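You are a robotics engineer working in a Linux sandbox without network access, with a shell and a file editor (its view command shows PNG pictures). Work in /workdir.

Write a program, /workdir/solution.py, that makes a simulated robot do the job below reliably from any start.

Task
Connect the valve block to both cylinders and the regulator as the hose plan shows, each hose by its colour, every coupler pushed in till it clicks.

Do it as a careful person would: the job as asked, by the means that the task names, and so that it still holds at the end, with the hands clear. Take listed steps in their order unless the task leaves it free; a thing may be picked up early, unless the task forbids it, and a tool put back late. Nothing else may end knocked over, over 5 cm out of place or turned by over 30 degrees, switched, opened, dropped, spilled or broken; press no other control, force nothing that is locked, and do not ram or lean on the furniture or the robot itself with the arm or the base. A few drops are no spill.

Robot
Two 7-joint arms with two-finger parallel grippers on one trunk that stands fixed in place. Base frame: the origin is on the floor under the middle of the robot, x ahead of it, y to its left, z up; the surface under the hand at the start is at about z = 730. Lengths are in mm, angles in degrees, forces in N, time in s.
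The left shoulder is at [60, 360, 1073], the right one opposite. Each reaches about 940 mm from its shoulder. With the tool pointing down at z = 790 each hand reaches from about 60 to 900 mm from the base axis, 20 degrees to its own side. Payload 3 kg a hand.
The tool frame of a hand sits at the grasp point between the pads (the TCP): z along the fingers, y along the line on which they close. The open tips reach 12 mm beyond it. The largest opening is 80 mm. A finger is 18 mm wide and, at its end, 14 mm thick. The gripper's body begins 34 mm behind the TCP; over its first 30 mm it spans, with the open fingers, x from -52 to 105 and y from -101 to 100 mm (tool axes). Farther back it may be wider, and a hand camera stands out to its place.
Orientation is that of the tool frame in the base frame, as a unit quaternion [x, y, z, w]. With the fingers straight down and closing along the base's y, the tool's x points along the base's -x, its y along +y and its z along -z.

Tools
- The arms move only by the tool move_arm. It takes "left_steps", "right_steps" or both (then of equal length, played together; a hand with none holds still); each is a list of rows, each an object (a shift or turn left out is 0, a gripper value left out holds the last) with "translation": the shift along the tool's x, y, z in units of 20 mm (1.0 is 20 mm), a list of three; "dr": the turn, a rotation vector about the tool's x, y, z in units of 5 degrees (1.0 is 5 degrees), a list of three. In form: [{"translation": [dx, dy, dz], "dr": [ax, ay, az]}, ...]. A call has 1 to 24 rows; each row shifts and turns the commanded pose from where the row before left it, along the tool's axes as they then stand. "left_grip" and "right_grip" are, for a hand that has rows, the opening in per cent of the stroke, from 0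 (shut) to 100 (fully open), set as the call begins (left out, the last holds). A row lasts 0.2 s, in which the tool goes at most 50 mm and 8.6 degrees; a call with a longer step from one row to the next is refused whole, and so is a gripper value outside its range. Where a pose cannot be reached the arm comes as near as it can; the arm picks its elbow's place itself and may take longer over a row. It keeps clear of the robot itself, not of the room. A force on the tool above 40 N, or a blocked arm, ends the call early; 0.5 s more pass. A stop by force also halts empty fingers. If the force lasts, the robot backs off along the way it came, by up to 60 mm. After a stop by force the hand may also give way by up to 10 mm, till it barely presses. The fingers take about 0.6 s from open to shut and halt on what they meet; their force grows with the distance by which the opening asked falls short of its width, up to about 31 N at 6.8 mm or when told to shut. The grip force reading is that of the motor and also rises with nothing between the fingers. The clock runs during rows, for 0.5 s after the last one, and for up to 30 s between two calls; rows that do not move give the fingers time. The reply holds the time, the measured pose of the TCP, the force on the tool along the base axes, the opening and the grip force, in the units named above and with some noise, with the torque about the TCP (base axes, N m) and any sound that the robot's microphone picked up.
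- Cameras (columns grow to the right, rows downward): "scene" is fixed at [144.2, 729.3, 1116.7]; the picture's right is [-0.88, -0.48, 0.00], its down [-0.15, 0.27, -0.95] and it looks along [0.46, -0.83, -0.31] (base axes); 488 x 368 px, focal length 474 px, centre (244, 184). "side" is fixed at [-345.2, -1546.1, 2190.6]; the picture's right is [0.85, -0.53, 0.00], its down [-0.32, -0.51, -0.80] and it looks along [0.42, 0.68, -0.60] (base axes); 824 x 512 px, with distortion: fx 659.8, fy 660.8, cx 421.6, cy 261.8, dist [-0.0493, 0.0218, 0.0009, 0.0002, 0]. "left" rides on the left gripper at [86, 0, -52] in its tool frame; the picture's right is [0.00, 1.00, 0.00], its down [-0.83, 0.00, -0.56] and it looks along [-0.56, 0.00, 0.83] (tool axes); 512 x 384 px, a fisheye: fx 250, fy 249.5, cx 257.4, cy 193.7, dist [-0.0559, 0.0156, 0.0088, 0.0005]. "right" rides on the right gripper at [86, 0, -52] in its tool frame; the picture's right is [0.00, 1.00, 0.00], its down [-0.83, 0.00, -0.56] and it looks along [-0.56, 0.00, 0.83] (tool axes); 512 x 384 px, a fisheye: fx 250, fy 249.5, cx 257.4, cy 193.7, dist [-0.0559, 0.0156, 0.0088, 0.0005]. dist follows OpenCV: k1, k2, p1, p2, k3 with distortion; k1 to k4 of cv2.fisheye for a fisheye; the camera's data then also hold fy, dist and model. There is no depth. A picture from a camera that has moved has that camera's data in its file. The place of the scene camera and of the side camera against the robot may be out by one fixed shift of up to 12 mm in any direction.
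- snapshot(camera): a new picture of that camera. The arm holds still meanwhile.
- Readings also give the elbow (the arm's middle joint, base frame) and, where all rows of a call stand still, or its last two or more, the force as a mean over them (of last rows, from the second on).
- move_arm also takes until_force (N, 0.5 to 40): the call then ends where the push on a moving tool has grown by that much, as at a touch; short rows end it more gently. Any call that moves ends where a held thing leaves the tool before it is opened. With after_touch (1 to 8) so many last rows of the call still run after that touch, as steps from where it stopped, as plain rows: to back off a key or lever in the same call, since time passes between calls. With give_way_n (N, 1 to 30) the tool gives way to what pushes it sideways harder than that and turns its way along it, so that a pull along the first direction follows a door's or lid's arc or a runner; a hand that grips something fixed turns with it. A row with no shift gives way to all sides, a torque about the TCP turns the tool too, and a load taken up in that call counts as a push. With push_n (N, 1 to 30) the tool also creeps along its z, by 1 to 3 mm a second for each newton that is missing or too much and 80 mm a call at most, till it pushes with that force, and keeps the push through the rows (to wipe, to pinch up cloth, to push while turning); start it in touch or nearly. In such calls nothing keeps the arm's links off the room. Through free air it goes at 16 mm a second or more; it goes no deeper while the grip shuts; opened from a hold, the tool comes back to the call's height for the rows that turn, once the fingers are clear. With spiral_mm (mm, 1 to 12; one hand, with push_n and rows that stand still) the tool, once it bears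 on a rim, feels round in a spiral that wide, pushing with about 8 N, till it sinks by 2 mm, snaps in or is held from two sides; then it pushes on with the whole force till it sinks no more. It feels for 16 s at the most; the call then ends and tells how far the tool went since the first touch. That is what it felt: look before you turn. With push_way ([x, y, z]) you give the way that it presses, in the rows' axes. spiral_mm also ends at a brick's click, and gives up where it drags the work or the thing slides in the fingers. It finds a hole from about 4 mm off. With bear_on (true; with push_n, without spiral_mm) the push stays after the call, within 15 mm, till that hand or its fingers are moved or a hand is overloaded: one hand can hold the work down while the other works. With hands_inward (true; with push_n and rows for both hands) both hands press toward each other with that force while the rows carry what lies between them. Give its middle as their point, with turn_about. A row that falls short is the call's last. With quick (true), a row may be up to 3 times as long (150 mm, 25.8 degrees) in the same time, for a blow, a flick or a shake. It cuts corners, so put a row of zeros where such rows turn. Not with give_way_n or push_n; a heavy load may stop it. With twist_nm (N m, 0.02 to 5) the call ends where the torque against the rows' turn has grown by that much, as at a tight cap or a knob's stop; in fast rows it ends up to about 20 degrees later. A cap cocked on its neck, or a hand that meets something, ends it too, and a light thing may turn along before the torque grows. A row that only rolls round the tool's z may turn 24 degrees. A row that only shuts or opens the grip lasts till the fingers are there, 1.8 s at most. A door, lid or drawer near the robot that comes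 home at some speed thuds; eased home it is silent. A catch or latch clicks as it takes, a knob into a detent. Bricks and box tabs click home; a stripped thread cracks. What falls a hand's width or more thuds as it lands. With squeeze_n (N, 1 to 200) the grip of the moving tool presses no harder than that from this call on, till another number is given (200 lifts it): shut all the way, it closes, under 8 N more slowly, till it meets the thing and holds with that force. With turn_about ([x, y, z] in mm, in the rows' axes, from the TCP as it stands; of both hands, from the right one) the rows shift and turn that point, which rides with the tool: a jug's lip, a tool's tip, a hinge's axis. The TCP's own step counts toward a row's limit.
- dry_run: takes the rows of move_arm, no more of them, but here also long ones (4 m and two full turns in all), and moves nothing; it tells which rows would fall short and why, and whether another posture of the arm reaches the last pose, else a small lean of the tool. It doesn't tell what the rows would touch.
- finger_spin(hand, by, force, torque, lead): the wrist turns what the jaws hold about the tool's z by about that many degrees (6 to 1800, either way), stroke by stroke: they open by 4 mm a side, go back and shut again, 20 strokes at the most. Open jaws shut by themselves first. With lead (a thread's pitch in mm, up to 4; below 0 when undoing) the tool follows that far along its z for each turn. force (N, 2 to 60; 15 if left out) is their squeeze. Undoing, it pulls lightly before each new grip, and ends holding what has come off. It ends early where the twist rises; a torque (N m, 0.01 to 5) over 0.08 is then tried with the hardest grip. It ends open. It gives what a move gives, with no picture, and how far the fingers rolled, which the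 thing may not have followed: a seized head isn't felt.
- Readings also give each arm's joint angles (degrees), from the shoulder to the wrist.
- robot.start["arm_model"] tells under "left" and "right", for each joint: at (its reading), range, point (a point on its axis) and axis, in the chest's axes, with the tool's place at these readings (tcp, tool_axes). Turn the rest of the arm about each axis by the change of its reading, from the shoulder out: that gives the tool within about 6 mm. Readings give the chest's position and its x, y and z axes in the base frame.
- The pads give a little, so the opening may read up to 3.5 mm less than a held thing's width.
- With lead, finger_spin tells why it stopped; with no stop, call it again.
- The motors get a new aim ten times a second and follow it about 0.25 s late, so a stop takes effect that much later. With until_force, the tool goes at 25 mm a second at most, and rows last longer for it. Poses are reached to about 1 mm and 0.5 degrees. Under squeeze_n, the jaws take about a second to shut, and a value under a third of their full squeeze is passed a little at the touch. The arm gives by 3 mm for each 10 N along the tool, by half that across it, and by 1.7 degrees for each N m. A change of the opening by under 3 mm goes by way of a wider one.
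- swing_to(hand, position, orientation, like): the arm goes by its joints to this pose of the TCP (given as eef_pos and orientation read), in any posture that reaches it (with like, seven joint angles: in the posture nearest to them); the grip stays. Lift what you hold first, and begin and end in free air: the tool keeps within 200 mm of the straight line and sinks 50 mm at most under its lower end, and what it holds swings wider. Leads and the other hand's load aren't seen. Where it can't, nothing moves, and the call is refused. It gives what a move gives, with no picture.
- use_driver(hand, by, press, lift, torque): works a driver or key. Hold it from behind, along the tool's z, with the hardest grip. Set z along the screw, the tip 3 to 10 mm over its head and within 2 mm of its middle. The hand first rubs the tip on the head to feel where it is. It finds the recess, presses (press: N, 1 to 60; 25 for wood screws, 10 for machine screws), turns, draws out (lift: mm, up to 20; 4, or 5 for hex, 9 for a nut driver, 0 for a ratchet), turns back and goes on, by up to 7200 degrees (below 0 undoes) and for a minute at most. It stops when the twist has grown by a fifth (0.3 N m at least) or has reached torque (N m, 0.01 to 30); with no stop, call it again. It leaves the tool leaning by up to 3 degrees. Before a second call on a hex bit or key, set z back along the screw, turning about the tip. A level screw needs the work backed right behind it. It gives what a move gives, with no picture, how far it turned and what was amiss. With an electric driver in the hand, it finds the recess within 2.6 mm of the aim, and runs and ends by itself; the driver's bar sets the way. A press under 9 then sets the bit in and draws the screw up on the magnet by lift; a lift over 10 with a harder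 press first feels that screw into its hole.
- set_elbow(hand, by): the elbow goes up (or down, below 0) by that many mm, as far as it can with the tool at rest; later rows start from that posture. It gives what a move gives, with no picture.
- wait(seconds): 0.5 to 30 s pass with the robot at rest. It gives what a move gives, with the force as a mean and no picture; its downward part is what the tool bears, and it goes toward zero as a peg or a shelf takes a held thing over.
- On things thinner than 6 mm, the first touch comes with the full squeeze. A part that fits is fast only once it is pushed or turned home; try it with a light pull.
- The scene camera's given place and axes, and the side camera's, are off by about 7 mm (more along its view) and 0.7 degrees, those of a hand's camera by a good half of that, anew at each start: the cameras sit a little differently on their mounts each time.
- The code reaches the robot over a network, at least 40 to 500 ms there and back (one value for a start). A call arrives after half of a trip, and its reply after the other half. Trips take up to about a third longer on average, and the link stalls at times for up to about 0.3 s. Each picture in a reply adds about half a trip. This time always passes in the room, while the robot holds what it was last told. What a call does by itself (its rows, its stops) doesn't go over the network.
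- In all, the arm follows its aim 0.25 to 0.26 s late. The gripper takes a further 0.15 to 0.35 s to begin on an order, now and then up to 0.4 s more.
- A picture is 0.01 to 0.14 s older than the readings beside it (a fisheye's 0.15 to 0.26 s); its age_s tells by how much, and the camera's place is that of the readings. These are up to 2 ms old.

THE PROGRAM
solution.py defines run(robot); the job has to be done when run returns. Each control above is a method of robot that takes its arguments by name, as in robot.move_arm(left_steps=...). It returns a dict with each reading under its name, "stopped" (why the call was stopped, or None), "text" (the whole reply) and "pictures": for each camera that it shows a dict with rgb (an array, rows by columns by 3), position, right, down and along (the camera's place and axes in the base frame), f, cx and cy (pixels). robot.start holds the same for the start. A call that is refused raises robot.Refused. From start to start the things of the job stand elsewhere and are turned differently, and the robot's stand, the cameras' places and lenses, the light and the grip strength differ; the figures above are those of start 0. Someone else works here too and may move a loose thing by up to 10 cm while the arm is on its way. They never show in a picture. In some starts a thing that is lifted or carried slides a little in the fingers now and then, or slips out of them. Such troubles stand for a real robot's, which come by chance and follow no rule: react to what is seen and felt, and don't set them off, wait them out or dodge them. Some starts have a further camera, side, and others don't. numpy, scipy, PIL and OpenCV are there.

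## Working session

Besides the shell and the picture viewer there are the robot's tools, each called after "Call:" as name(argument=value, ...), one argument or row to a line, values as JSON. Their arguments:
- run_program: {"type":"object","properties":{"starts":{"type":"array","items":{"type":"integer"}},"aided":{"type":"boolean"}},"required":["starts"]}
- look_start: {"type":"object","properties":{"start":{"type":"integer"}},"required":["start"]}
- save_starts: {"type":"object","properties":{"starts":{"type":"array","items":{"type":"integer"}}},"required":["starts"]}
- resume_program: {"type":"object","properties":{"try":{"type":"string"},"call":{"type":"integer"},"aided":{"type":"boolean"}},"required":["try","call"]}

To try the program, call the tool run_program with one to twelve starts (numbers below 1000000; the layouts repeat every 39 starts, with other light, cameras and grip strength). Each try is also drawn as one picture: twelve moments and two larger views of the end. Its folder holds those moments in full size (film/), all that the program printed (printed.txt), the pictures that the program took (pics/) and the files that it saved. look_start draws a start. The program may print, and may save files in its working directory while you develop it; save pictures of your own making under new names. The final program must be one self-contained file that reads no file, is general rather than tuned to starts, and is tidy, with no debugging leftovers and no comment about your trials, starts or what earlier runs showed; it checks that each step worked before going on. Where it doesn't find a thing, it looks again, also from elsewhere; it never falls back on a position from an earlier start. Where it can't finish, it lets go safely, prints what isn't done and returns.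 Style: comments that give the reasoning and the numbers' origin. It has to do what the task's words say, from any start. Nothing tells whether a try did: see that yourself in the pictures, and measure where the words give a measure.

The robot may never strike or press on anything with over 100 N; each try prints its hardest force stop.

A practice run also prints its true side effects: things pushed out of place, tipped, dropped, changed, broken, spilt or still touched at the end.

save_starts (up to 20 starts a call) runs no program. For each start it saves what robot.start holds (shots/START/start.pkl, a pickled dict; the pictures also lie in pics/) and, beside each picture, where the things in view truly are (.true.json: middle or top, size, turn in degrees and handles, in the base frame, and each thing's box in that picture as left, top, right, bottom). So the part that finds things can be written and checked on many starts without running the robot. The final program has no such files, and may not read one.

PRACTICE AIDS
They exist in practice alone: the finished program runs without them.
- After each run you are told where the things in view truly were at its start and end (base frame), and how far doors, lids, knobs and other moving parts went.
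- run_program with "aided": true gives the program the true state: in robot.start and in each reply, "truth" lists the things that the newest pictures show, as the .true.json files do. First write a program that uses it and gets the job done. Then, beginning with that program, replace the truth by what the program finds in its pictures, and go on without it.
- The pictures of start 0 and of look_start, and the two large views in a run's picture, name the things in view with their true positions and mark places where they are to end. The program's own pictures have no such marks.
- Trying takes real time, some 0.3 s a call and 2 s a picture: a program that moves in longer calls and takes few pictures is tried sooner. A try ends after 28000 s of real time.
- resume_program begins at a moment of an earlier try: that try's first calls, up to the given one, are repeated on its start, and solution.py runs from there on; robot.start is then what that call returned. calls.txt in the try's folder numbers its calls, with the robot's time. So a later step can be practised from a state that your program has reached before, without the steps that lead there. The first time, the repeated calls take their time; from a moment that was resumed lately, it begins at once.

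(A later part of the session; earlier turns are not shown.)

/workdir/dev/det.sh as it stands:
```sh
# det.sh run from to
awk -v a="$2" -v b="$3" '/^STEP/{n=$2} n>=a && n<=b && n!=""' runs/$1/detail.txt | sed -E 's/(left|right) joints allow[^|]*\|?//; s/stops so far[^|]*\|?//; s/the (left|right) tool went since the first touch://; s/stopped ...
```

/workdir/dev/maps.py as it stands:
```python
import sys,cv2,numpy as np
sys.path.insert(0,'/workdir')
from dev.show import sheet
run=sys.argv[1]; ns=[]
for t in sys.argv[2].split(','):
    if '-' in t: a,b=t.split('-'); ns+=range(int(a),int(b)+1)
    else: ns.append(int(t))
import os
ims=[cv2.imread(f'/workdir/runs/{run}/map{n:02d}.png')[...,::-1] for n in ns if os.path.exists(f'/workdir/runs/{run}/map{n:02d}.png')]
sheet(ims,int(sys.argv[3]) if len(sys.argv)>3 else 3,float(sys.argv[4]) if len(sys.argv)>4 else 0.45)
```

```bash
cd /workdir && bash dev/det.sh 018_start9 16 16 300; echo; bash dev/det.sh 018_start8 36 36 300; grep -n "40 N\|above 40\|overload" runs/018_start{7,9}/detail.txt | cut -c1-420 | head; sed -n 1,5p runs/018_start9/calls.txt | cut -c1-300
```

```text
STEP 16 plug blue right 9 [-263, -267, 14, -84, 15, 0] [-20, -405, 52, 0, 15, 0]
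813.1 r 15 26.0 [-262.2, -268.1, 128.5, -84.0, 14.9, -0.2] F [0.0, -0.1, 0.8] w 26.2 j [4, 0, 1, 156, -34, 28, 119]  
813.9 r 5 [-261.9, -268.0, 128.6, -83.7, 14.7, -0.2] F [0.8, 0.1, 0.2] w 26.2 j [4, 0, 1, 156, -33, 28, 119] right hand out of reach, approached as far as the arm can: row 1 (row 1: joint 7 at its end (1 is at the shoulder); short by 17.0 mm and 0.0 degrees) |  
815.5 r 3 32.2 [-262.0, -268.1, 128.6, -83.7, 14.7, -0.2] F [0.2, -0.1, 0.1] w 32.3 j [4, 0, 1, 156, -33, 28, 119]  
816.7 r 3 [-262.7, -267.6, 153.1, -83.7, 14.7, -0.2] F [0.1, 0.1, -0.1] w 32.3 j [5, -5, 1, 157, -29, 31, 115]  
817.5 r 1 [-262.6, -267.6, 153.0, -83.7, 14.7, -0.2] F [0.3, -0.1, -0.2] w 32.3 j [5, -5, 1, 157, -29, 31, 115]  
821.1 r 15 [-23.9, -404.5, 138.7, -0.2, -0.2, 0.1] F [0.4, -0.3, 0.0] w 32.3 j [-15, 30, 5, 108, -4, 42, -8]  
822.5 r 3 [-33.8, -405.3, 123.9, -0.2, -0.2, 0.1] F [0.1, -0.2, -0.1] w 32.3 j [-16, 30, 5, 110, -4, 40, -8]  
823.9 r 3 [-24.1, -404.6, 148.0, -0.2, -0.2, 0.1] F [-0.0, -0.1, 0.4] w 32.3 j [-15, 29, 5, 108, -4, 43, -8]  
826.1 r 7 [-79.3, -269.6, 260.6, 0.2, -19.8, 0.0] F [-0.9, 0.2, 0.6] w 32.3 j [-6, 20, 9, 101, -2, 79, 4]  
829.0 r 8 [-287.6, -272.0, 260.9, 0.3, -20.1, 0.1] F [-0.9, 0.3, 0.1] w 32.3 j [-7, -14, 9, 144, 3, 70, 0]  
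832.5 l 8 [-80.9, 210.2, 258.1, -0.0, -19.9, -0.0] F [0.7, -0.1, 0.5] w 21.6 j [18, 26, 1, 92, 6, 81, 17]  
plan ('plug', 'blue', 'right', 5.8, [-274, 232, 88, 15]) cpu 1.4
838.0 l 14 [-370.5, 667.9, 375.2, -0.3, 0.6, -0.1] F [-0.3, 0.5, -0.4] w 21.6 j [-8, -39, -28, 146, -18, 70, -25]  
838.8 l 1 [-368.9, 668.0, 368.8, 0.3, -0.3, 0.0] F [-0.4, 0.5, 1.0] w 21.6 j [-8, -38, -28, 146, -18, 70, -24]  
842.4 r 15 [-212.6, 232.2, 151.2, 0.3, -20.2, 0.1] F [0.1, 0.9, 0.1] w 32.3 j [28, 47, 24, 80, -3, 70, 49]  
plan ('plug', 'blue', 'right', 6.0, [-275, 232, 89, 15]) cpu 1.5

STEP 36 shift yellow right [-368, -258, 12, 21, 0, 0] [-348, -230, 12, 75, 0, 0]
1952.7 r 6 26.0 [-368.3, -256.7, 123.2, 21.3, 0.2, -0.2] F [0.7, -0.2, -0.3] w 26.2 j [44, -25, -64, 174, -53, 28, 10]  head pan, tilt: [-5.7, 46.3]
1954.1 r 5 [-369.1, -257.1, 91.2, 21.2, 0.1, -0.0] F [-0.5, 0.4, 0.0] w 26.2 j [53, -10, -71, 174, -44, 13, 5] right hand out of reach, approached as far as the arm can: row 3 (row 3: the arm would meet the robot's body; short by 16.0 mm and 0.0 degrees) |  head pan, tilt: [-5.7, 46.3]
1955.9 r 3 32.2 [-368.8, -257.0, 91.5, 21.2, 0.1, -0.0] F [-0.3, -0.1, -0.2] w 31.8 j [53, -10, -71, 174, -44, 13, 5]  head pan, tilt: [-5.7, 46.3]
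1957.3 r 3 [-368.1, -258.6, 116.0, 21.3, 0.2, -0.2] F [0.7, -0.7, -0.7] w 31.8 j [43, -21, -63, 174, -51, 24, 8]  head pan, tilt: [-5.7, 46.3]
1958.5 r 2 [-368.1, -259.1, 150.2, 21.2, 0.2, -0.0] F [-0.2, -0.3, -0.2] w 31.8 j [38, -34, -58, 174, -51, 38, 8]  head pan, tilt: [-5.7, 46.3]
1960.9 r 8 [-289.4, -269.2, 259.9, -0.1, -20.0, 0.1] F [-0.1, 0.0, 0.1] w 31.8 j [52, -24, -55, 144, -19, 73, 13]  head pan, tilt: [-5.7, 46.3]
1967.1 r 8 [-81.6, -265.9, 258.5, 0.1, -20.0, 0.0] F [0.8, -0.1, 0.4] w 31.8 j [-7, 20, 6, 101, -3, 79, -1]  head pan, tilt: [-5.7, 46.3]
1968.0 r 1 [-78.9, -272.0, 261.3, 0.0, -20.0, 0.0] F [-0.2, 0.1, 1.0] w 31.8 j [-8, 20, 6, 100, -3, 79, -1]  head pan, tilt: [-5.7, 46.3]
1972.4 l 8 [-293.4, 207.7, 260.1, 0.1, -20.3, 0.2] F [-0.7, 0.1, 0.1] w 31.8 j [19, -2, 14, 131, 12, 68, 27]  head pan, tilt: [-5.7, 46.3]
plan ('shift', 'yellow', 'right', 11.3, [-336, -245, 21, 0]) cpu 0.8
1976.7 r 8 [-273.8, -249.1, 152.4, 0.0, -20.0, 0.0] F [-0.8, 0.1, -0.3] w 31.8 j [-7, 1, 6, 146, -1, 52, -1]  head pan, tilt: [-5.7, 46.3]
plan ('shift', 'yellow', 'right', 11.3, [-337, -245, 22, 0]) cpu 0.8
runs/018_start7/detail.txt:158:     377.4 r 1 {} None [-144.9, 59.7, 14.9, 0.3, 21.9, -0.3] F [-0.4, -0.9, 0.6] w 0.0 j [51, 42, -22, 125, -24, -2, 61] right joints allow a turn about the tool's z of: [130.0, -310.0] | stops so far: 1, the hardest at 40 N | stopped in row 1 (right hand): the force on the tool passed its limit at 40 N (the readings are from after the stop); the commanded pose is now the measured one
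runs/018_start7/detail.txt:159:     379.1 r 3 {} 22 [-144.9, 59.7, 14.9, 0.3, 21.9, -0.3] F [0.3, -0.1, 0.3] w 22.0 j [51, 42, -22, 125, -24, -2, 61] right joints allow a turn about the tool's z of: [130.0, -310.0] | stops so far: 1, the hardest at 40 N
runs/018_start7/detail.txt:160:     380.5 r 3 {} None [-143.6, 60.2, 39.6, 0.3, 21.9, -0.3] F [0.7, 0.4, -0.1] w 22.0 j [51, 38, -21, 126, -24, 0, 60] right joints allow a turn about the tool's z of: [130.0, -300.0] | stops so far: 1, the hardest at 40 N
runs/018_start7/detail.txt:161:     382.1 r 4 {} None [-144.4, 60.9, 152.5, 0.3, 21.9, -0.3] F [-0.2, -0.8, 0.8] w 22.0 j [50, 20, -19, 131, -24, 13, 55] right joints allow a turn about the tool's z of: [130.0, -290.0] | stops so far: 1, the hardest at 40 N
runs/018_start7/detail.txt:162:     385.1 r 11 {} None [-80.5, -271.9, 256.8, -0.0, -20.1, 0.1] F [-0.0, -0.5, 0.4] w 22.0 j [10, 21, -14, 101, 4, 79, -6] right joints allow a turn about the tool's z of: [130.0, -210.0] | stops so far: 1, the hardest at 40 N
runs/018_start7/detail.txt:163:     388.3 r 8 {} None [-290.1, -272.0, 259.2, -0.0, -20.0, 0.1] F [-0.8, 0.3, 0.2] w 22.0 j [10, -14, -14, 144, -5, 70, 0] right joints allow a turn about the tool's z of: [120.0, -260.0] | stops so far: 1, the hardest at 40 N
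runs/018_start7/detail.txt:164:     393.1 l 16 {} None [-293.6, 211.0, 259.0, -0.3, -20.0, -0.1] F [0.4, -0.5, -0.2] w 21.3 j [15, -2, 18, 132, 12, 68, 26] left joints allow a turn about the tool's z of: [230.0, -90.0] | stops so far: 1, the hardest at 40 N
runs/018_start7/detail.txt:165:     396.2 l 8 {} None [-84.5, 208.6, 261.8, -0.3, -20.0, -0.1] F [0.6, -0.2, 0.3] w 21.3 j [13, 30, 13, 87, 2, 82, 24] left joints allow a turn about the tool's z of: [260.0, -100.0] | stops so far: 1, the hardest at 40 N
runs/018_start7/detail.txt:166:     397.1 l 1 {} None [-79.7, 210.0, 259.5, -0.3, -20.0, -0.1] F [-0.8, 0.4, 0.1] w 21.3 j [13, 31, 13, 86, 2, 82, 24] left joints allow a turn about the tool's z of: [260.0, -100.0] | stops so far: 1, the hardest at 40 N
runs/018_start7/detail.txt:168:     401.7 l 5 {} None [-96.7, 165.9, 149.7, -0.3, -20.0, -0.1] F [0.2, -0.4, -0.8] w 21.3 j [16, 39, 13, 90, 1, 70, 27] left joints allow a turn about the tool's z of: [260.0, -100.0] | stops so far: 1, the hardest at 40 N
1 2.9 s move_arm
2 5.1 s move_arm
3 5.2 s snapshot
4 8.4 s move_arm
5 8.5 s snapshot
```

```bash
cd /workdir && sed -n 148,159p runs/018_start7/detail.txt | sed -E 's/(left|right) joints allow[^|]*\|?//' | cut -c1-300; echo; n=$(grep -n "passed its limit" runs/018_start9/detail.txt | head -1 | cut -d: -f1); sed -n $((n-10)),$((n+1))p runs/018_start9/detail.txt | sed -E 's/(left|right) joints allow[^|]*\|?//' | cut -c1-300; echo; bash dev/det.sh 018_start9 0 1 250 | head -30; echo; bash dev/det.sh 018_start8 37 37 250 | head -20
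```

```text
     359.9 r 13 {} None [-25.6, 58.9, 148.2, 0.3, -20.1, -0.3] F [0.1, 0.5, 0.2] w 22.4 j [17, 51, 10, 67, 0, 80, 24] 
  plan ('rake', 'blue', 'right', 8.0, [-42, 61, 0, 22]) cpu 2.0
STEP 6 rake blue right None [-42, 61, 15, 0, 22, 0] [-145, 61, 15, 0, 22, 0]
     364.7 r 6 {} 0 [-41.5, 62.3, 124.5, 0.1, 22.0, -0.2] F [0.0, -0.7, -0.7] w 0.0 j [32, 34, -7, 111, -23, 17, 48] 
     366.6 r 5 {} None [-42.5, 60.6, 38.9, 0.3, 21.8, -0.3] F [0.0, -0.7, 0.2] w 0.0 j [34, 45, -10, 108, -24, 10, 51] 
     367.5 r 1 {} None [-42.0, 60.5, 41.8, 0.3, 21.9, -0.3] F [0.0, -0.3, -0.3] w 0.0 j [34, 44, -10, 108, -24, 10, 51] 
     369.4 r 6 {'until_force': 5} None [-41.7, 61.2, 16.7, 0.3, 21.9, -0.3] F [-0.4, -0.3, 0.4] w 0.0 j [35, 48, -10, 106, -23, 8, 52] 
     370.6 r 2 {'until_force': 3} None [-42.9, 61.2, 15.2, 0.3, 21.9, -0.3] F [-0.3, 0.8, -0.5] w 0.0 j [35, 48, -10, 106, -24, 8, 52] 
     371.5 r 1 {} None [-44.3, 61.5, 14.9, 0.3, 21.9, -0.3] F [-0.0, 0.1, -0.3] w 0.0 j [35, 48, -10, 106, -24, 8, 52] 
     376.4 r 21 {'until_force': 12} None [-145.1, 59.4, 15.3, 0.2, 21.9, -0.1] F [1.6, -0.5, 3.2] w 0.0 j [51, 41, -22, 125, -24, -2, 61] 
     377.4 r 1 {} None [-144.9, 59.7, 14.9, 0.3, 21.9, -0.3] F [-0.4, -0.9, 0.6] w 0.0 j [51, 42, -22, 125, -24, -2, 61]  stops so far: 1, the hardest at 40 N | stopped in row 1 (right hand): the force on the tool passed its limit at 40 N (the readings are from after the stop); the commanded pose is
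     379.1 r 3 {} 22 [-144.9, 59.7, 14.9, 0.3, 21.9, -0.3] F [0.3, -0.1, 0.3] w 22.0 j [51, 42, -22, 125, -24, -2, 61]  stops so far: 1, the hardest at 40 N

     582.5 r 10 {} None [-26.2, -136.3, 146.8, 0.0, -20.1, 0.1] F [0.6, 0.1, 0.0] w 22.0 j [8, 41, 6, 85, 1, 74, 13] 
  plan ('rake', 'green', 'right', 11.2, [-30, -139, 0, 22]) cpu 2.0
STEP 11 rake green right None [-30, -139, 15, 0, 22, 0] [-145, -139, 15, 0, 22, 0]
     587.3 r 6 {} 0 [-32.2, -140.1, 124.1, 0.2, 21.7, -0.2] F [0.1, 0.0, 0.3] w 0.0 j [19, 28, -6, 122, -15, 9, 29] 
     588.9 r 5 {} None [-31.1, -140.5, 40.1, 0.2, 21.7, -0.2] F [-0.5, 0.1, 0.4] w 0.0 j [21, 40, -9, 118, -15, 0, 31] 
     589.7 r 1 {} None [-30.5, -138.4, 41.8, 0.2, 21.7, -0.2] F [-0.2, 0.3, 0.3] w 0.0 j [21, 40, -9, 118, -15, 1, 31] 
     591.5 r 6 {'until_force': 5} None [-28.9, -137.1, 16.1, 0.2, 21.7, -0.2] F [0.9, 0.4, 0.0] w 0.0 j [22, 44, -9, 116, -15, -1, 31] 
     592.3 r 1 {'until_force': 3} None [-30.5, -137.1, 15.4, 0.2, 21.7, -0.2] F [-0.1, -0.3, 0.1] w 0.0 j [22, 44, -9, 116, -15, -1, 31] 
     593.1 r 1 {} None [-31.1, -137.8, 15.4, 0.2, 21.7, -0.2] F [-0.3, 0.3, -0.5] w 0.0 j [22, 44, -9, 117, -15, -2, 31] 
     598.4 r 23 {'until_force': 12} None [-146.1, -140.0, 16.1, 0.2, 21.9, -0.2] F [2.6, -0.1, 5.1] w 0.0 j [36, 37, -19, 139, -11, -15, 34] 
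     599.4 r 1 {} None [-145.2, -140.1, 15.0, 0.2, 21.6, -0.2] F [0.5, 0.6, 0.8] w 0.0 j [36, 37, -19, 138, -11, -14, 34]  stops so far: 1, the hardest at 40 N | stopped in row 1 (right hand): the force on the tool passed its limit at 40 N (the readings are from after the stop); the commanded pose i
     601.0 r 3 {} 22 [-145.2, -140.1, 15.0, 0.2, 21.6, -0.2] F [-0.1, 0.4, 0.2] w 22.1 j [36, 37, -19, 138, -11, -14, 34]  stops so far: 1, the hardest at 40 N

STEP 0 shift yellow right [-266, 214, 12, 92, 0, 0] [-410, 196, 12, 108, 0, 0]
73.9 r 14 26.0 [-264.3, 214.4, 125.6, 92.1, -0.0, 0.0] F [0.4, -0.5, 0.4] w 26.3 j [25, 36, 29, 107, -24, 44, -24] 
75.5 r 5 [-262.6, 213.6, 43.6, 91.7, 0.0, 0.2] F [-0.5, -0.3, -0.1] w 26.3 j [29, 45, 24, 104, -29, 37, -21] 
76.4 r 1 [-265.4, 213.4, 41.6, 91.9, -0.0, 0.0] F [0.2, -0.2, 0.1] w 26.3 j [29, 45, 24, 105, -29, 36, -21] 
77.3 r 1 [-266.7, 213.7, 42.9, 91.9, 0.1, 0.1] F [0.2, -0.2, -0.3] w 26.3 j [29, 44, 24, 105, -29, 36, -21] 
79.2 r 6 {'until_force': 5} [-268.1, 213.8, 17.1, 91.7, -0.0, 0.0] F [0.6, 0.7, -0.6] w 26.3 j [30, 48, 23, 104, -30, 34, -20] 
80.6 r 4 {'until_force': 3} [-268.2, 213.8, 12.6, 91.7, 0.0, 0.2] F [-0.4, -0.2, -0.4] w 26.3 j [31, 48, 22, 104, -30, 34, -20] 
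82.4 r 4 0 [-268.2, 213.8, 12.6, 91.8, 0.0, 0.2] F [-0.2, -0.1, 0.2] w 15.8 j [31, 48, 22, 104, -30, 34, -20] 
85.8 r 14 [-402.7, 180.7, 96.7, 107.4, -0.1, 0.1] F [-0.5, -0.0, -0.1] w 15.8 j [27, 27, 33, 129, -28, 31, -25] 
87.2 r 4 [-406.7, 198.1, 41.3, 107.4, -0.1, 0.1] F [0.9, -0.5, 0.9] w 15.8 j [33, 36, 27, 124, -35, 28, -20] 
89.0 r 6 {'until_force': 5} [-407.7, 196.4, 14.7, 107.4, -0.1, 0.1] F [-0.2, 0.2, 0.0] w 15.8 j [36, 39, 24, 123, -37, 25, -18] 
90.6 r 3 22 [-407.6, 196.4, 14.8, 107.4, -0.1, 0.1] F [0.2, 0.1, 0.0] w 21.8 j [36, 39, 24, 123, -37, 26, -18] 
91.8 r 3 [-407.2, 197.2, 40.0, 107.4, -0.1, 0.1] F [0.4, 0.7, -0.2] w 21.8 j [33, 36, 27, 124, -35, 28, -20] 
93.2 r 4 [-406.1, 197.4, 148.3, 107.4, 0.1, -0.1] F [0.5, -0.2, 0.4] w 21.8 j [25, 21, 38, 128, -22, 37, -28] 
97.4 r 18 [-290.8, -270.9, 261.1, 0.5, -19.7, 0.1] F [0.4, -0.5, 0.2] w 21.8 j [-12, -15, 14, 145, 4, 70, -1] 
100.3 r 8 [-79.0, -271.2, 259.4, 0.5, -19.7, 0.1] F [0.7, -0.0, 0.3] w 21.8 j [-10, 21, 14, 101, -4, 79, 4] 
104.5 l 14 [-288.9, 213.8, 262.3, -0.1, -20.1, -0.3] F [0.5, -0.6, 0.2] w 80.3 j [7, -6, 20, 135, 12, 69, 20] 
107.5 l 8 [-77.5, 211.4, 262.5, -0.1, -20.1, -0.3] F [0.9, -0.1, 0.0] w 80.3 j [6, 28, 15, 90, 0, 82, 21] 
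plan ('shift', 'yellow', 'left', 1.8, [-248, -290, -74, 12]) cpu 2.0
112.9 r 11 [-368.4, -529.5, 367.2, 0.6, 0.1, 0.3] F [-0.0, 0.4, 0.1] w 21.8 j [-30, -34, -9, 147, -5, 67, -36] 
115.7 l 16 [-152.9, -141.5, 185.4, 0.0, -19.9, -0.4] F [0.0, -0.2, 0.1] w 80.3 j [40, 72, 17, 26, -1, 96, 48] left hand out of reach, approached as far as the arm can: row 10 (row 10: the arm is stretched; short by 4.0 mm and 0.0 degrees) | 
plan ('shift', 'yellow', 'left', 2.3, [-249, -294, -74, 12]) cpu 1.8
119.1 l 7 [-155.1, -142.9, 184.0, 0.0, -20.0, -0.2] F [0.0, -0.2, 0.5] w 80.3 j [41, 72, 17, 25, -1, 97, 48] left hand out of reach, approached as far as the arm can: row 1 (row 1: the arm is stretched; short by 30.0 mm and 0.0 degrees) | 
plan ('shift', 'yellow', 'left', 2.2, [-248, -294, -74, 12]) cpu 2.1
122.6 l 6 [-156.7, -144.1, 184.2, 0.0, -20.0, -0.2] F [0.5, 0.5, -0.7] w 80.3 j [41, 72, 17, 25, -1, 97, 48] left hand out of reach, approached as far as the arm can: row 1 (row 1: the arm is stretched; short by 39.0 mm and 0.0 degrees) | 
plan ('shift', 'yellow', 'left', 2.1, [-248, -294, -74, 12]) cpu 2.2
126.4 l 6 [-157.7, -146.1, 183.4, 0.0, -20.0, -0.4] F [-0.7, -0.3, 0.5] w 80.3 j [41, 72, 17, 25, -1, 96, 48] left hand out of reach, approached as far as the arm can: row 1 (row 1: the arm is stretched; short by 38.0 mm and 0.0 degrees) | 
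plan ('shift', 'yellow', 'left', 2.0, [-248, -294, -74, 12]) cpu 1.8
129.5 l 6 [-159.5, -147.4, 181.9, 0.0, -20.0, -0.2] F [0.2, 0.6, -0.7] w 80.3 j [41, 72, 17, 26, -1, 96, 48] left hand out of reach, approached as far as the arm can: row 1 (row 1: the arm is stretched; short by 36.0 mm and 0.0 degrees) | 
plan ('shift', 'yellow', 'left', 2.0, [-248, -294, -74, 12]) cpu 2.1

STEP 37 shift yellow right [-337, -245, 12, 22, 0, 0] [-315, -227, 12, 75, 0, 0]
1980.4 r 6 18.0 [-335.0, -247.9, 125.0, 21.8, -0.0, -0.1] F [-0.1, 0.1, -0.4] w 18.0 j [-4, -10, 3, 172, 2, 19, -24]  head pan, tilt: [-5.7, 46.3]
1982.1 r 5 [-333.5, -246.5, 44.0, 21.9, 0.1, -0.1] F [-0.5, 0.6, -0.1] w 18.0 j [-2, 12, 0, 168, -6, 0, -19]  head pan, tilt: [-5.7, 46.3]
1983.2 r 1 [-335.8, -246.4, 42.0, 21.9, 0.1, -0.1] F [0.7, 0.8, 0.1] w 18.0 j [-2, 12, -1, 168, -6, -1, -19]  head pan, tilt: [-5.7, 46.3]
1984.2 r 1 [-336.7, -245.4, 42.0, 21.9, 0.1, -0.1] F [0.6, 0.6, 0.3] w 18.0 j [-2, 12, -1, 168, -6, -1, -18]  head pan, tilt: [-5.7, 46.3]
1986.1 r 6 {'until_force': 5} [-337.8, -245.6, 16.6, 21.9, 0.1, -0.1] F [0.9, 0.2, -0.6] w 18.0 j [0, 19, -2, 167, -6, -6, -18]  head pan, tilt: [-5.7, 46.3]
1987.7 r 4 {'until_force': 3} [-337.7, -245.3, 13.5, 21.9, 0.1, -0.1] F [-0.5, -0.3, 0.3] w 18.0 j [0, 20, -2, 166, -6, -7, -18]  head pan, tilt: [-5.7, 46.3]
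1989.8 r 4 0 [-337.8, -245.3, 13.5, 21.9, 0.1, -0.1] F [-0.2, 0.0, -0.1] w 4.6 j [0, 20, -2, 166, -6, -7, -18]  head pan, tilt: [-5.7, 46.3]
1993.2 r 13 [-304.7, -221.7, 84.8, 74.7, -0.2, -0.0] F [0.3, 0.6, -1.1] w 4.6 j [-8, 4, 10, 165, -4, 11, -68]  head pan, tilt: [-5.7, 46.3]
1994.5 r 3 [-314.2, -231.3, 44.3, 74.6, -0.2, -0.0] F [0.2, -0.4, -0.5] w 4.6 j [-4, 13, 2, 165, -13, 2, -63]  head pan, tilt: [-5.7, 46.3]
1996.5 r 6 {'until_force': 5} [-313.3, -230.3, 18.0, 75.1, -0.2, -0.0] F [0.4, -1.6, 1.0] w 4.6 j [0, 20, -2, 163, -14, -3, -62]  head pan, tilt: [-5.7, 46.3]
1998.3 r 3 22 [-313.2, -230.5, 18.0, 75.1, -0.2, -0.0] F [-0.4, -0.5, -0.2] w 21.8 j [0, 20, -2, 163, -14, -2, -62]  head pan, tilt: [-5.7, 46.3]
1999.7 r 3 [-314.9, -230.3, 42.1, 75.1, -0.2, -0.0] F [0.1, 0.0, 1.2] w 21.8 j [-3, 14, 1, 164, -14, 2, -63]  head pan, tilt: [-5.7, 46.3]
2001.2 r 4 [-316.0, -232.3, 147.6, 75.1, -0.2, -0.0] F [-0.5, -0.4, -0.1] w 21.6 j [-11, -13, 14, 168, 7, 25, -79]  head pan, tilt: [-5.7, 46.3] | heard: thud
2004.8 r 14 [-291.0, -269.8, 258.5, -0.1, -19.7, 0.2] F [-0.0, -0.0, 0.3] w 21.6 j [-27, -16, 22, 145, 4, 69, -8]  head pan, tilt: [-5.7, 46.3]
2009.7 r 8 [-78.6, -267.3, 259.4, 0.2, -19.9, -0.4] F [0.7, 0.1, 0.3] w 21.6 j [-9, 20, 7, 100, -4, 79, 0]  head pan, tilt: [-5.7, 46.3]
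2014.0 l 8 [-81.3, 210.6, 261.1, 0.1, -20.4, 0.2] F [0.7, 0.1, 0.2] w 31.8 j [16, 30, 9, 86, 4, 83, 23]  head pan, tilt: [-5.7, 46.3]
plan ('plug', 'yellow', 'right', 0.5, [-272, -334, -115, 15]) cpu 0.7
2017.9 r 7 [-213.4, -338.1, 146.1, 0.0, -19.9, -0.5] F [-0.0, -0.3, -0.3] w 21.6 j [-14, 12, 3, 133, -6, 55, -7]  head pan, tilt: [-5.7, 46.3]
plan ('plug', 'yellow', 'right', 3.9, [-273, -333, -115, 15]) cpu 0.7
```

```bash
cd /workdir && grep -h "out of reach" runs/017_*/detail.txt runs/018_*/detail.txt | sed -E 's/(left|right) joints allow[^|]*\|?//; s/(left|right) hand out of reach, approached as far as the arm can://; s/F \[[^]]*\]//' | cut -c1-230; python dev/maps.py 018_start8 24-39 4 0.4
```

```text
     73.9 l 14 {} None [-96.0, -126.0, 176.7, -0.1, -20.0, -0.1]  w 79.8 j [35, 72, 15, 26, -1, 98, 41]  row 10 (row 10: the arm is stretched; short by 30.0 mm and 0.0 degrees) | 
     77.7 l 5 {} None [-97.2, -126.6, 177.1, -0.1, -20.0, -0.1]  w 79.8 j [35, 72, 15, 26, -1, 98, 41]  row 1 (row 1: the arm is stretched; short by 36.0 mm and 0.0 degrees) | 
     80.9 l 5 {} None [-97.4, -127.5, 175.9, -0.1, -20.0, -0.1]  w 79.8 j [35, 72, 15, 26, -1, 98, 41]  row 1 (row 1: the arm is stretched; short by 36.0 mm and 0.0 degrees) | 
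     84.2 l 5 {} None [-97.7, -128.4, 176.0, -0.1, -19.9, -0.3]  w 79.8 j [35, 72, 15, 26, -1, 97, 41]  row 1 (row 1: the arm is stretched; short by 36.0 mm and 0.0 degrees) | 
     87.7 l 5 {} None [-98.5, -129.3, 175.6, -0.1, -19.9, -0.3]  w 79.8 j [35, 72, 15, 26, -1, 97, 41]  row 1 (row 1: the arm is stretched; short by 36.0 mm and 0.0 degrees) | 
     90.9 l 5 {} None [-99.7, -130.1, 175.0, -0.1, -20.0, -0.1]  w 79.8 j [35, 72, 15, 27, -1, 97, 42]  row 1 (row 1: the arm is stretched; short by 35.0 mm and 0.0 degrees) | 
     94.3 l 5 {} None [-100.0, -131.3, 174.0, -0.1, -20.0, -0.3]  w 79.8 j [35, 72, 15, 27, -1, 97, 42]  row 1 (row 1: the arm is stretched; short by 34.0 mm and 0.0 degrees) | 
     97.7 l 5 {} None [-100.5, -132.0, 173.9, -0.1, -19.9, -0.3]  w 79.8 j [35, 72, 15, 27, -1, 97, 42]  row 1 (row 1: the arm is stretched; short by 35.0 mm and 0.0 degrees) | 
     101.1 l 5 {} None [-100.8, -132.7, 173.8, -0.1, -19.9, -0.3]  w 79.8 j [35, 72, 15, 27, -1, 97, 42]  row 1 (row 1: the arm is stretched; short by 34.0 mm and 0.0 degrees) | 
     105.0 l 5 {} None [-101.5, -133.4, 172.8, -0.1, -19.9, -0.3]  w 79.8 j [35, 72, 15, 27, -1, 97, 42]  row 1 (row 1: the arm is stretched; short by 34.0 mm and 0.0 degrees) | 
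     108.6 l 5 {} None [-102.4, -134.2, 173.1, -0.2, -20.0, -0.2]  w 79.8 j [36, 72, 15, 27, -1, 97, 42]  row 1 (row 1: the arm is stretched; short by 34.0 mm and 0.0 degrees) | 
     112.1 l 5 {} None [-102.8, -135.1, 172.8, -0.1, -19.9, -0.3]  w 79.8 j [36, 72, 15, 27, -1, 97, 42]  row 1 (row 1: the arm is stretched; short by 33.0 mm and 0.0 degrees) | 
     115.4 l 5 {} None [-103.1, -135.8, 171.7, -0.1, -19.9, -0.3]  w 79.8 j [36, 72, 15, 27, -1, 96, 42]  row 1 (row 1: the arm is stretched; short by 33.0 mm and 0.0 degrees) | 
     118.7 l 5 {} None [-103.7, -136.7, 171.9, -0.1, -19.9, -0.3]  w 79.8 j [36, 72, 15, 27, -1, 96, 42]  row 1 (row 1: the arm is stretched; short by 33.0 mm and 0.0 degrees) | 
     122.2 l 5 {} None [-104.1, -137.4, 171.2, -0.1, -19.6, -0.1]  w 79.8 j [36, 72, 15, 27, -1, 96, 42]  row 1 (row 1: the arm is stretched; short by 33.0 mm and 0.0 degrees) | 
     125.9 l 5 {} None [-105.1, -138.6, 171.3, -0.1, -19.7, -0.1]  w 79.8 j [36, 73, 15, 26, -1, 97, 42]  row 1 (row 1: the arm is stretched; short by 32.0 mm and 0.0 degrees) | 
     129.4 l 5 {} None [-105.1, -138.6, 170.5, -0.1, -19.7, -0.1]  w 79.8 j [36, 73, 15, 26, -1, 97, 42]  row 1 (row 1: the arm is stretched; short by 32.0 mm and 0.0 degrees) | 
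     133.6 l 5 {} None [-105.7, -139.4, 170.2, -0.1, -19.7, -0.1]  w 79.8 j [36, 73, 15, 26, -1, 96, 42]  row 1 (row 1: the arm is stretched; short by 33.0 mm and 0.0 degrees) | 
     476.1 l 10 {} None [-39.3, 150.4, 153.4, -0.1, -20.1, -0.2]  w 21.7 j [23, 74, 4, 25, 5, 99, 25]  row 8 (row 8: the arm is stretched; short by 14.0 mm and 0.0 degrees) |  stops so far: 1, the hardest at 40 N
     114.9 r 16 {} None [-133.8, 156.4, 169.9, 0.3, -20.1, 0.2]  w 80.1 j [40, 73, 13, 26, 2, 96, 45]  row 12 (row 12: the arm is stretched; short by 34.0 mm and 0.0 degrees) | 
     117.6 r 5 {} None [-134.8, 157.2, 170.0, 0.2, -20.1, 0.0]  w 80.1 j [40, 73, 13, 26, 2, 96, 45]  row 1 (row 1: the arm is stretched; short by 36.0 mm and 0.0 degrees) | 
     120.3 r 5 {} None [-135.5, 158.4, 169.5, 0.2, -20.1, 0.0]  w 80.1 j [40, 74, 13, 24, 2, 97, 45]  row 1 (row 1: the arm is stretched; short by 36.0 mm and 0.0 degrees) | 
     123.1 r 5 {} None [-136.2, 158.8, 169.4, 0.1, -20.1, 0.0]  w 80.1 j [40, 73, 13, 26, 2, 96, 45]  row 1 (row 1: the arm is stretched; short by 35.0 mm and 0.0 degrees) | 
     126.2 r 5 {} None [-137.3, 160.0, 168.6, 0.2, -20.1, 0.0]  w 80.1 j [40, 74, 13, 24, 2, 97, 45]  row 1 (row 1: the arm is stretched; short by 35.0 mm and 0.0 degrees) | 
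     128.9 r 5 {} None [-137.7, 160.6, 168.9, 0.3, -20.1, 0.2]  w 80.1 j [40, 73, 13, 25, 2, 97, 45]  row 1 (row 1: the arm is stretched; short by 34.0 mm and 0.0 degrees) | 
     131.8 r 5 {} None [-138.3, 161.8, 168.0, 0.3, -20.1, 0.2]  w 80.1 j [40, 73, 13, 26, 2, 96, 45]  row 1 (row 1: the arm is stretched; short by 33.0 mm and 0.0 degrees) | 
     135.3 r 5 {} None [-139.3, 162.5, 167.9, 0.3, -20.1, 0.2]  w 80.1 j [40, 73, 13, 26, 2, 96, 45]  row 1 (row 1: the arm is stretched; short by 34.0 mm and 0.0 degrees) | 
     138.4 r 5 {} None [-139.9, 163.2, 168.2, 0.3, -20.1, 0.2]  w 80.1 j [40, 73, 13, 26, 2, 96, 45]  row 1 (row 1: the arm is stretched; short by 35.0 mm and 0.0 degrees) | 
     141.3 r 5 {} None [-140.1, 164.4, 167.0, 0.1, -20.0, 0.1]  w 80.1 j [40, 73, 13, 27, 2, 95, 45]  row 1 (row 1: the arm is stretched; short by 33.0 mm and 0.0 degrees) | 
     144.5 r 5 {} None [-140.6, 165.0, 167.1, -0.1, -19.7, -0.2]  w 80.1 j [40, 72, 13, 27, 2, 95, 46]  row 1 (row 1: the arm is stretched; short by 34.0 mm and 0.0 degrees) | 
     148.2 r 5 {} None [-141.2, 166.0, 167.0, -0.1, -19.7, -0.2]  w 80.1 j [40, 72, 13, 27, 2, 95, 46]  row 1 (row 1: the arm is stretched; short by 33.0 mm and 0.0 degrees) | 
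     151.7 r 5 {} None [-141.9, 166.4, 166.1, -0.1, -19.7, -0.2]  w 80.1 j [40, 73, 13, 26, 2, 96, 46]  row 1 (row 1: the arm is stretched; short by 31.0 mm and 0.0 degrees) | 
     155.6 r 5 {} None [-142.7, 167.2, 166.1, -0.1, -19.7, -0.2]  w 80.1 j [40, 73, 13, 26, 2, 96, 46]  row 1 (row 1: the arm is stretched; short by 33.0 mm and 0.0 degrees) | 
     159.3 r 5 {} None [-143.3, 168.0, 165.9, -0.1, -19.7, -0.2]  w 80.1 j [41, 73, 13, 26, 2, 96, 46]  row 1 (row 1: the arm is stretched; short by 33.0 mm and 0.0 degrees) | 
     162.6 r 5 {} None [-143.9, 168.7, 165.0, -0.1, -19.7, -0.2]  w 80.1 j [41, 73, 13, 26, 2, 95, 46]  row 1 (row 1: the arm is stretched; short by 32.0 mm and 0.0 degrees) | 
     166.2 r 5 {} None [-144.7, 169.4, 165.1, -0.1, -19.7, -0.2]  w 80.1 j [41, 73, 13, 26, 2, 95, 46]  row 1 (row 1: the arm is stretched; short by 33.0 mm and 0.0 degrees) | 
     169.6 r 5 {} None [-145.4, 169.8, 165.0, -0.1, -19.7, -0.2]  w 80.1 j [41, 73, 13, 26, 2, 95, 46]  row 1 (row 1: the arm is stretched; short by 34.0 mm and 0.0 degrees) | 
     1295.8 r 18 {} None [-346.3, 323.0, 153.5, 0.2, -20.0, 0.3]  w 21.3 j [56, 73, 19, 31, 0, 87, 64]  row 16 (row 16: the arm is stretched; short by 29.0 mm and 0.0 degrees) |  stops so far: 1, the hardest at 40 N
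     1113.2 l 18 {} None [-330.9, -326.4, 154.7, -0.3, -20.1, 0.1]  w 22.3 j [59, 74, 7, 26, 11, 90, 60]  row 16 (row 16: the arm is stretched; short by 16.0 mm and 0.0 degrees) |  stops so far: 1, the hardest at 40 N
     63.7 l 15 {} None [-229.2, -257.8, 152.4, -0.1, -20.0, -0.0]  w 80.2 j [46, 74, 22, 28, -5, 91, 55]  row 13 (row 13: the arm is stretched; short by 8.0 mm and 0.0 degrees) | 
     103.5 r 4 {} None [-396.2, -350.1, 83.3, 66.9, -12.1, 0.0]  w 21.7 j [51, -9, -60, 174, -56, 24, -22]  row 2 (row 2: the arm would meet the robot's body; short by 11.0 mm and 0.0 degrees) | 
     69.5 l 16 {} None [-146.1, -181.7, 178.9, -0.1, -20.0, -0.4]  w 79.9 j [40, 74, 16, 22, -1, 98, 47]  row 11 (row 11: the arm is stretched; short by 5.0 mm and 0.0 degrees) | 
     73.2 l 6 {} None [-147.5, -183.8, 177.9, -0.1, -20.0, -0.4]  w 79.9 j [40, 71, 16, 29, 0, 95, 47]  row 1 (row 1: the arm is stretched; short by 28.0 mm and 0.0 degrees) | 
     77.0 l 5 {} None [-148.8, -185.8, 177.0, -0.1, -20.0, -0.4]  w 79.9 j [40, 72, 16, 28, 0, 95, 47]  row 1 (row 1: the arm is stretched; short by 39.0 mm and 0.0 degrees) | 
     80.6 l 5 {} None [-149.8, -187.1, 177.0, -0.1, -20.0, -0.4]  w 79.9 j [40, 72, 16, 27, 0, 95, 47]  row 1 (row 1: the arm is stretched; short by 37.0 mm and 0.0 degrees) | 
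     84.2 l 5 {} None [-151.2, -188.9, 176.1, -0.1, -20.0, -0.4]  w 79.9 j [40, 72, 16, 27, 0, 95, 47]  row 1 (row 1: the arm is stretched; short by 37.0 mm and 0.0 degrees) | 
     87.9 l 5 {} None [-152.1, -189.1, 175.8, -0.1, -20.0, -0.4]  w 79.9 j [40, 71, 16, 29, 0, 95, 47]  row 1 (row 1: the arm is stretched; short by 38.0 mm and 0.0 degrees) | 
     91.5 l 5 {} None [-153.1, -190.4, 174.5, -0.1, -19.9, -0.2]  w 79.9 j [40, 70, 16, 30, 0, 94, 47]  row 1 (row 1: the arm is stretched; short by 37.0 mm and 0.0 degrees) | 
     94.5 l 5 {} None [-153.7, -191.3, 174.8, -0.1, -19.8, -0.2]  w 79.9 j [40, 71, 16, 30, 0, 94, 48]  row 1 (row 1: the arm is stretched; short by 35.0 mm and 0.0 degrees) | 
     97.5 l 5 {} None [-154.5, -193.6, 174.1, -0.0, -19.6, -0.3]  w 79.9 j [41, 72, 15, 27, 0, 95, 48]  row 1 (row 1: the arm is stretched; short by 36.0 mm and 0.0 degrees) | 
     101.3 l 5 {} None [-155.4, -194.7, 173.6, -0.0, -19.6, -0.5]  w 79.9 j [41, 72, 15, 27, 0, 95, 48]  row 1 (row 1: the arm is stretched; short by 34.0 mm and 0.0 degrees) | 
     105.0 l 5 {} None [-156.0, -195.3, 172.4, -0.1, -19.6, -0.4]  w 79.9 j [41, 72, 15, 27, 0, 95, 48]  row 1 (row 1: the arm is stretched; short by 34.0 mm and 0.0 degrees) | 
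     108.7 l 5 {} None [-156.7, -196.1, 172.7, -0.0, -19.6, -0.3]  w 79.9 j [41, 72, 15, 27, 0, 95, 48]  row 1 (row 1: the arm is stretched; short by 35.0 mm and 0.0 degrees) | 
     111.6 l 5 {} None [-158.0, -196.8, 172.4, -0.1, -19.7, -0.4]  w 79.9 j [41, 72, 15, 27, 0, 95, 48]  row 1 (row 1: the arm is stretched; short by 35.0 mm and 0.0 degrees) | 
     114.5 l 5 {} None [-158.6, -197.5, 171.3, -0.1, -19.7, -0.4]  w 79.9 j [41, 72, 15, 27, 0, 94, 48]  row 1 (row 1: the arm is stretched; short by 32.0 mm and 0.0 degrees) | 
     118.1 l 5 {} None [-159.2, -198.3, 171.3, -0.1, -19.7, -0.4]  w 79.9 j [41, 72, 15, 27, 0, 94, 48]  row 1 (row 1: the arm is stretched; short by 32.0 mm and 0.0 degrees) | 
     121.6 l 5 {} None [-159.6, -199.1, 171.6, -0.1, -19.6, -0.4]  w 79.9 j [42, 72, 15, 27, 0, 94, 48]  row 1 (row 1: the arm is stretched; short by 34.0 mm and 0.0 degrees) | 
     124.7 l 5 {} None [-160.2, -199.7, 170.1, -0.1, -19.6, -0.4]  w 79.9 j [42, 72, 15, 27, 0, 94, 48]  row 1 (row 1: the arm is stretched; short by 33.0 mm and 0.0 degrees) | 
     128.3 l 5 {} None [-161.2, -200.6, 170.2, -0.0, -19.6, -0.3]  w 79.9 j [42, 72, 15, 27, 0, 94, 48]  row 1 (row 1: the arm is stretched; short by 34.0 mm and 0.0 degrees) | 
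     126.0 l 13 {} None [-201.8, -137.3, 164.9, -0.5, -19.6, -0.3]  w 79.6 j [44, 73, 19, 28, -3, 93, 52]  row 10 (row 10: the arm is stretched; short by 5.0 mm and 0.0 degrees) | 
     941.3 l 13 {} None [-255.6, -178.3, 152.1, -0.3, -20.0, -0.0]  w 22.4 j [52, 74, 8, 27, 9, 91, 55]  row 11 (row 11: the arm is stretched; short by 20.0 mm and 0.0 degrees) |  stops so far: 1, the hardest at 40 N
     1388.5 l 19 {} 26.0 [-366.8, -235.1, 149.3, -13.5, -17.6, -0.2]  w 25.5 j [62, 74, 10, 27, 5, 90, 52]  row 3 (row 3: the arm is stretched; short by 4.0 mm and 7.0 degrees) |  stops so far: 1, the hardest at 40 N
     73.5 r 18 {} None [-116.8, 290.2, 151.5, -0.3, -19.8, -0.2]  w 80.1 j [34, 76, 27, 25, -12, 96, 46]  row 16 (row 16: the arm is stretched; short by 17.0 mm and 0.0 degrees) |  head pan, tilt: [-5.7, 46.3]
     129.4 l 13 {} None [-161.5, -98.6, 176.6, 0.3, -20.1, -0.2]  w 79.8 j [44, 72, 5, 26, 10, 96, 47]  row 9 (row 9: the arm is stretched; short by 22.0 mm and 0.0 degrees) |  head pan, tilt: [-5.7, 46.3]
     133.0 l 5 {} None [-162.6, -99.9, 175.0, 0.3, -20.1, -0.2]  w 79.8 j [44, 72, 5, 26, 10, 96, 47]  row 1 (row 1: the arm is stretched; short by 31.0 mm and 0.0 degrees) |  head pan, tilt: [-5.7, 46.3]
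     136.7 l 5 {} None [-164.1, -101.9, 174.7, 0.3, -20.0, -0.2]  w 79.8 j [45, 73, 5, 25, 10, 96, 47]  row 1 (row 1: the arm is stretched; short by 30.0 mm and 0.0 degrees) |  head pan, tilt: [-5.7, 46.3]
     140.4 l 5 {} None [-165.6, -102.7, 173.5, 0.3, -20.1, -0.2]  w 79.8 j [45, 73, 5, 25, 10, 96, 47]  row 1 (row 1: the arm is stretched; short by 30.0 mm and 0.0 degrees) |  head pan, tilt: [-5.7, 46.3]
     143.6 l 5 {} None [-166.9, -104.7, 172.6, 0.4, -20.1, -0.2]  w 79.8 j [45, 72, 5, 26, 10, 95, 47]  row 1 (row 1: the arm is stretched; short by 30.0 mm and 0.0 degrees) |  head pan, tilt: [-5.7, 46.3]
     1704.1 l 18 {} 26.0 [-350.9, -227.7, 145.5, -13.2, -17.7, 0.0]  w 25.6 j [61, 73, 9, 28, 5, 90, 51]  row 3 (row 3: the arm is stretched; short by 3.0 mm and 7.0 degrees) |  head pan, tilt: [-5.7, 46.3]
     1954.1 r 5 {} None [-369.1, -257.1, 91.2, 21.2, 0.1, -0.0]  w 26.2 j [53, -10, -71, 174, -44, 13, 5]  row 3 (row 3: the arm would meet the robot's body; short by 16.0 mm and 0.0 degrees) |  head pan, tilt: [-5.7, 46.3]
     115.7 l 16 {} None [-152.9, -141.5, 185.4, 0.0, -19.9, -0.4]  w 80.3 j [40, 72, 17, 26, -1, 96, 48]  row 10 (row 10: the arm is stretched; short by 4.0 mm and 0.0 degrees) | 
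     119.1 l 7 {} None [-155.1, -142.9, 184.0, 0.0, -20.0, -0.2]  w 80.3 j [41, 72, 17, 25, -1, 97, 48]  row 1 (row 1: the arm is stretched; short by 30.0 mm and 0.0 degrees) | 
     122.6 l 6 {} None [-156.7, -144.1, 184.2, 0.0, -20.0, -0.2]  w 80.3 j [41, 72, 17, 25, -1, 97, 48]  row 1 (row 1: the arm is stretched; short by 39.0 mm and 0.0 degrees) | 
     126.4 l 6 {} None [-157.7, -146.1, 183.4, 0.0, -20.0, -0.4]  w 80.3 j [41, 72, 17, 25, -1, 96, 48]  row 1 (row 1: the arm is stretched; short by 38.0 mm and 0.0 degrees) | 
     129.5 l 6 {} None [-159.5, -147.4, 181.9, 0.0, -20.0, -0.2]  w 80.3 j [41, 72, 17, 26, -1, 96, 48]  row 1 (row 1: the arm is stretched; short by 36.0 mm and 0.0 degrees) | 
     133.2 l 6 {} None [-160.3, -148.5, 181.5, 0.0, -20.0, -0.2]  w 80.3 j [41, 72, 17, 26, -1, 96, 48]  row 1 (row 1: the arm is stretched; short by 37.0 mm and 0.0 degrees) | 
     136.4 l 6 {} None [-161.8, -150.3, 181.3, 0.0, -20.0, -0.2]  w 80.3 j [41, 72, 17, 27, -1, 96, 49]  row 1 (row 1: the arm is stretched; short by 39.0 mm and 0.0 degrees) | 
     140.0 l 6 {} None [-162.7, -150.7, 180.7, 0.0, -20.0, -0.2]  w 80.3 j [41, 70, 16, 29, 0, 94, 48]  row 1 (row 1: the arm is stretched; short by 36.0 mm and 0.0 degrees) | 
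     143.3 l 6 {} None [-164.6, -153.0, 179.5, 0.2, -19.6, 0.0]  w 80.3 j [41, 70, 17, 30, -1, 94, 49]  row 1 (row 1: the arm is stretched; short by 34.0 mm and 0.0 degrees) | 
     147.0 l 6 {} None [-164.8, -153.7, 179.9, 0.1, -19.6, -0.1]  w 80.3 j [41, 70, 17, 30, -1, 94, 49]  row 1 (row 1: the arm is stretched; short by 36.0 mm and 0.0 degrees) | 
     150.4 l 6 {} None [-165.3, -155.1, 179.3, 0.1, -19.6, -0.1]  w 80.3 j [42, 71, 17, 28, -1, 95, 49]  row 1 (row 1: the arm is stretched; short by 34.0 mm and 0.0 degrees) | 
     153.2 l 6 {} None [-166.1, -155.4, 179.1, 0.1, -19.6, -0.1]  w 80.3 j [42, 71, 17, 28, -1, 95, 49]  row 1 (row 1: the arm is stretched; short by 33.0 mm and 0.0 degrees) | 
     156.0 l 6 {} None [-166.8, -156.3, 177.9, 0.1, -19.6, -0.1]  w 80.3 j [42, 72, 17, 28, -1, 95, 49]  row 1 (row 1: the arm is stretched; short by 35.0 mm and 0.0 degrees) | 
     159.4 l 6 {} None [-167.7, -157.0, 178.2, 0.1, -19.6, -0.1]  w 80.3 j [42, 72, 17, 28, -1, 95, 49]  row 1 (row 1: the arm is stretched; short by 34.0 mm and 0.0 degrees) | 
     162.9 l 6 {} None [-168.4, -158.1, 176.8, 0.1, -19.6, -0.1]  w 80.3 j [42, 72, 17, 27, -1, 95, 49]  row 1 (row 1: the arm is stretched; short by 34.0 mm and 0.0 degrees) | 
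     166.3 l 6 {} None [-169.2, -158.9, 177.1, 0.1, -19.6, -0.1]  w 80.3 j [42, 72, 17, 27, -1, 95, 49]  row 1 (row 1: the arm is stretched; short by 34.0 mm and 0.0 degrees) | 
     169.8 l 6 {} None [-169.9, -159.3, 177.2, 0.1, -19.6, -0.1]  w 80.3 j [42, 72, 17, 27, -1, 95, 50]  row 1 (row 1: the arm is stretched; short by 35.0 mm and 0.0 degrees) | 
     172.9 l 6 {} None [-170.4, -160.5, 176.6, 0.0, -19.5, -0.2]  w 80.3 j [42, 72, 17, 27, -1, 95, 50]  row 1 (row 1: the arm is stretched; short by 38.0 mm and 0.0 degrees) | 
     175.2 l 14 {} 26.0 [-177.3, -167.6, 172.4, -5.1, -17.1, -0.4]  w 26.0 j [45, 76, 16, 20, -3, 97, 45]  row 2 (row 2: the arm is stretched; short by 13.0 mm and 6.0 degrees) | 
     202.7 l 15 {} None [-211.2, -194.9, 158.6, -0.0, -20.0, -0.0]  w 31.8 j [46, 72, 17, 30, 0, 91, 53]  row 12 (row 12: the arm is stretched; short by 28.0 mm and 0.0 degrees) | 
     813.9 r 5 {} None [-261.9, -268.0, 128.6, -83.7, 14.7, -0.2]  w 26.2 j [4, 0, 1, 156, -33, 28, 119]  row 1 (row 1: joint 7 at its end (1 is at the shoulder); short by 17.0 mm and 0.0 degrees) |  stops so far: 1, the hardest a
```

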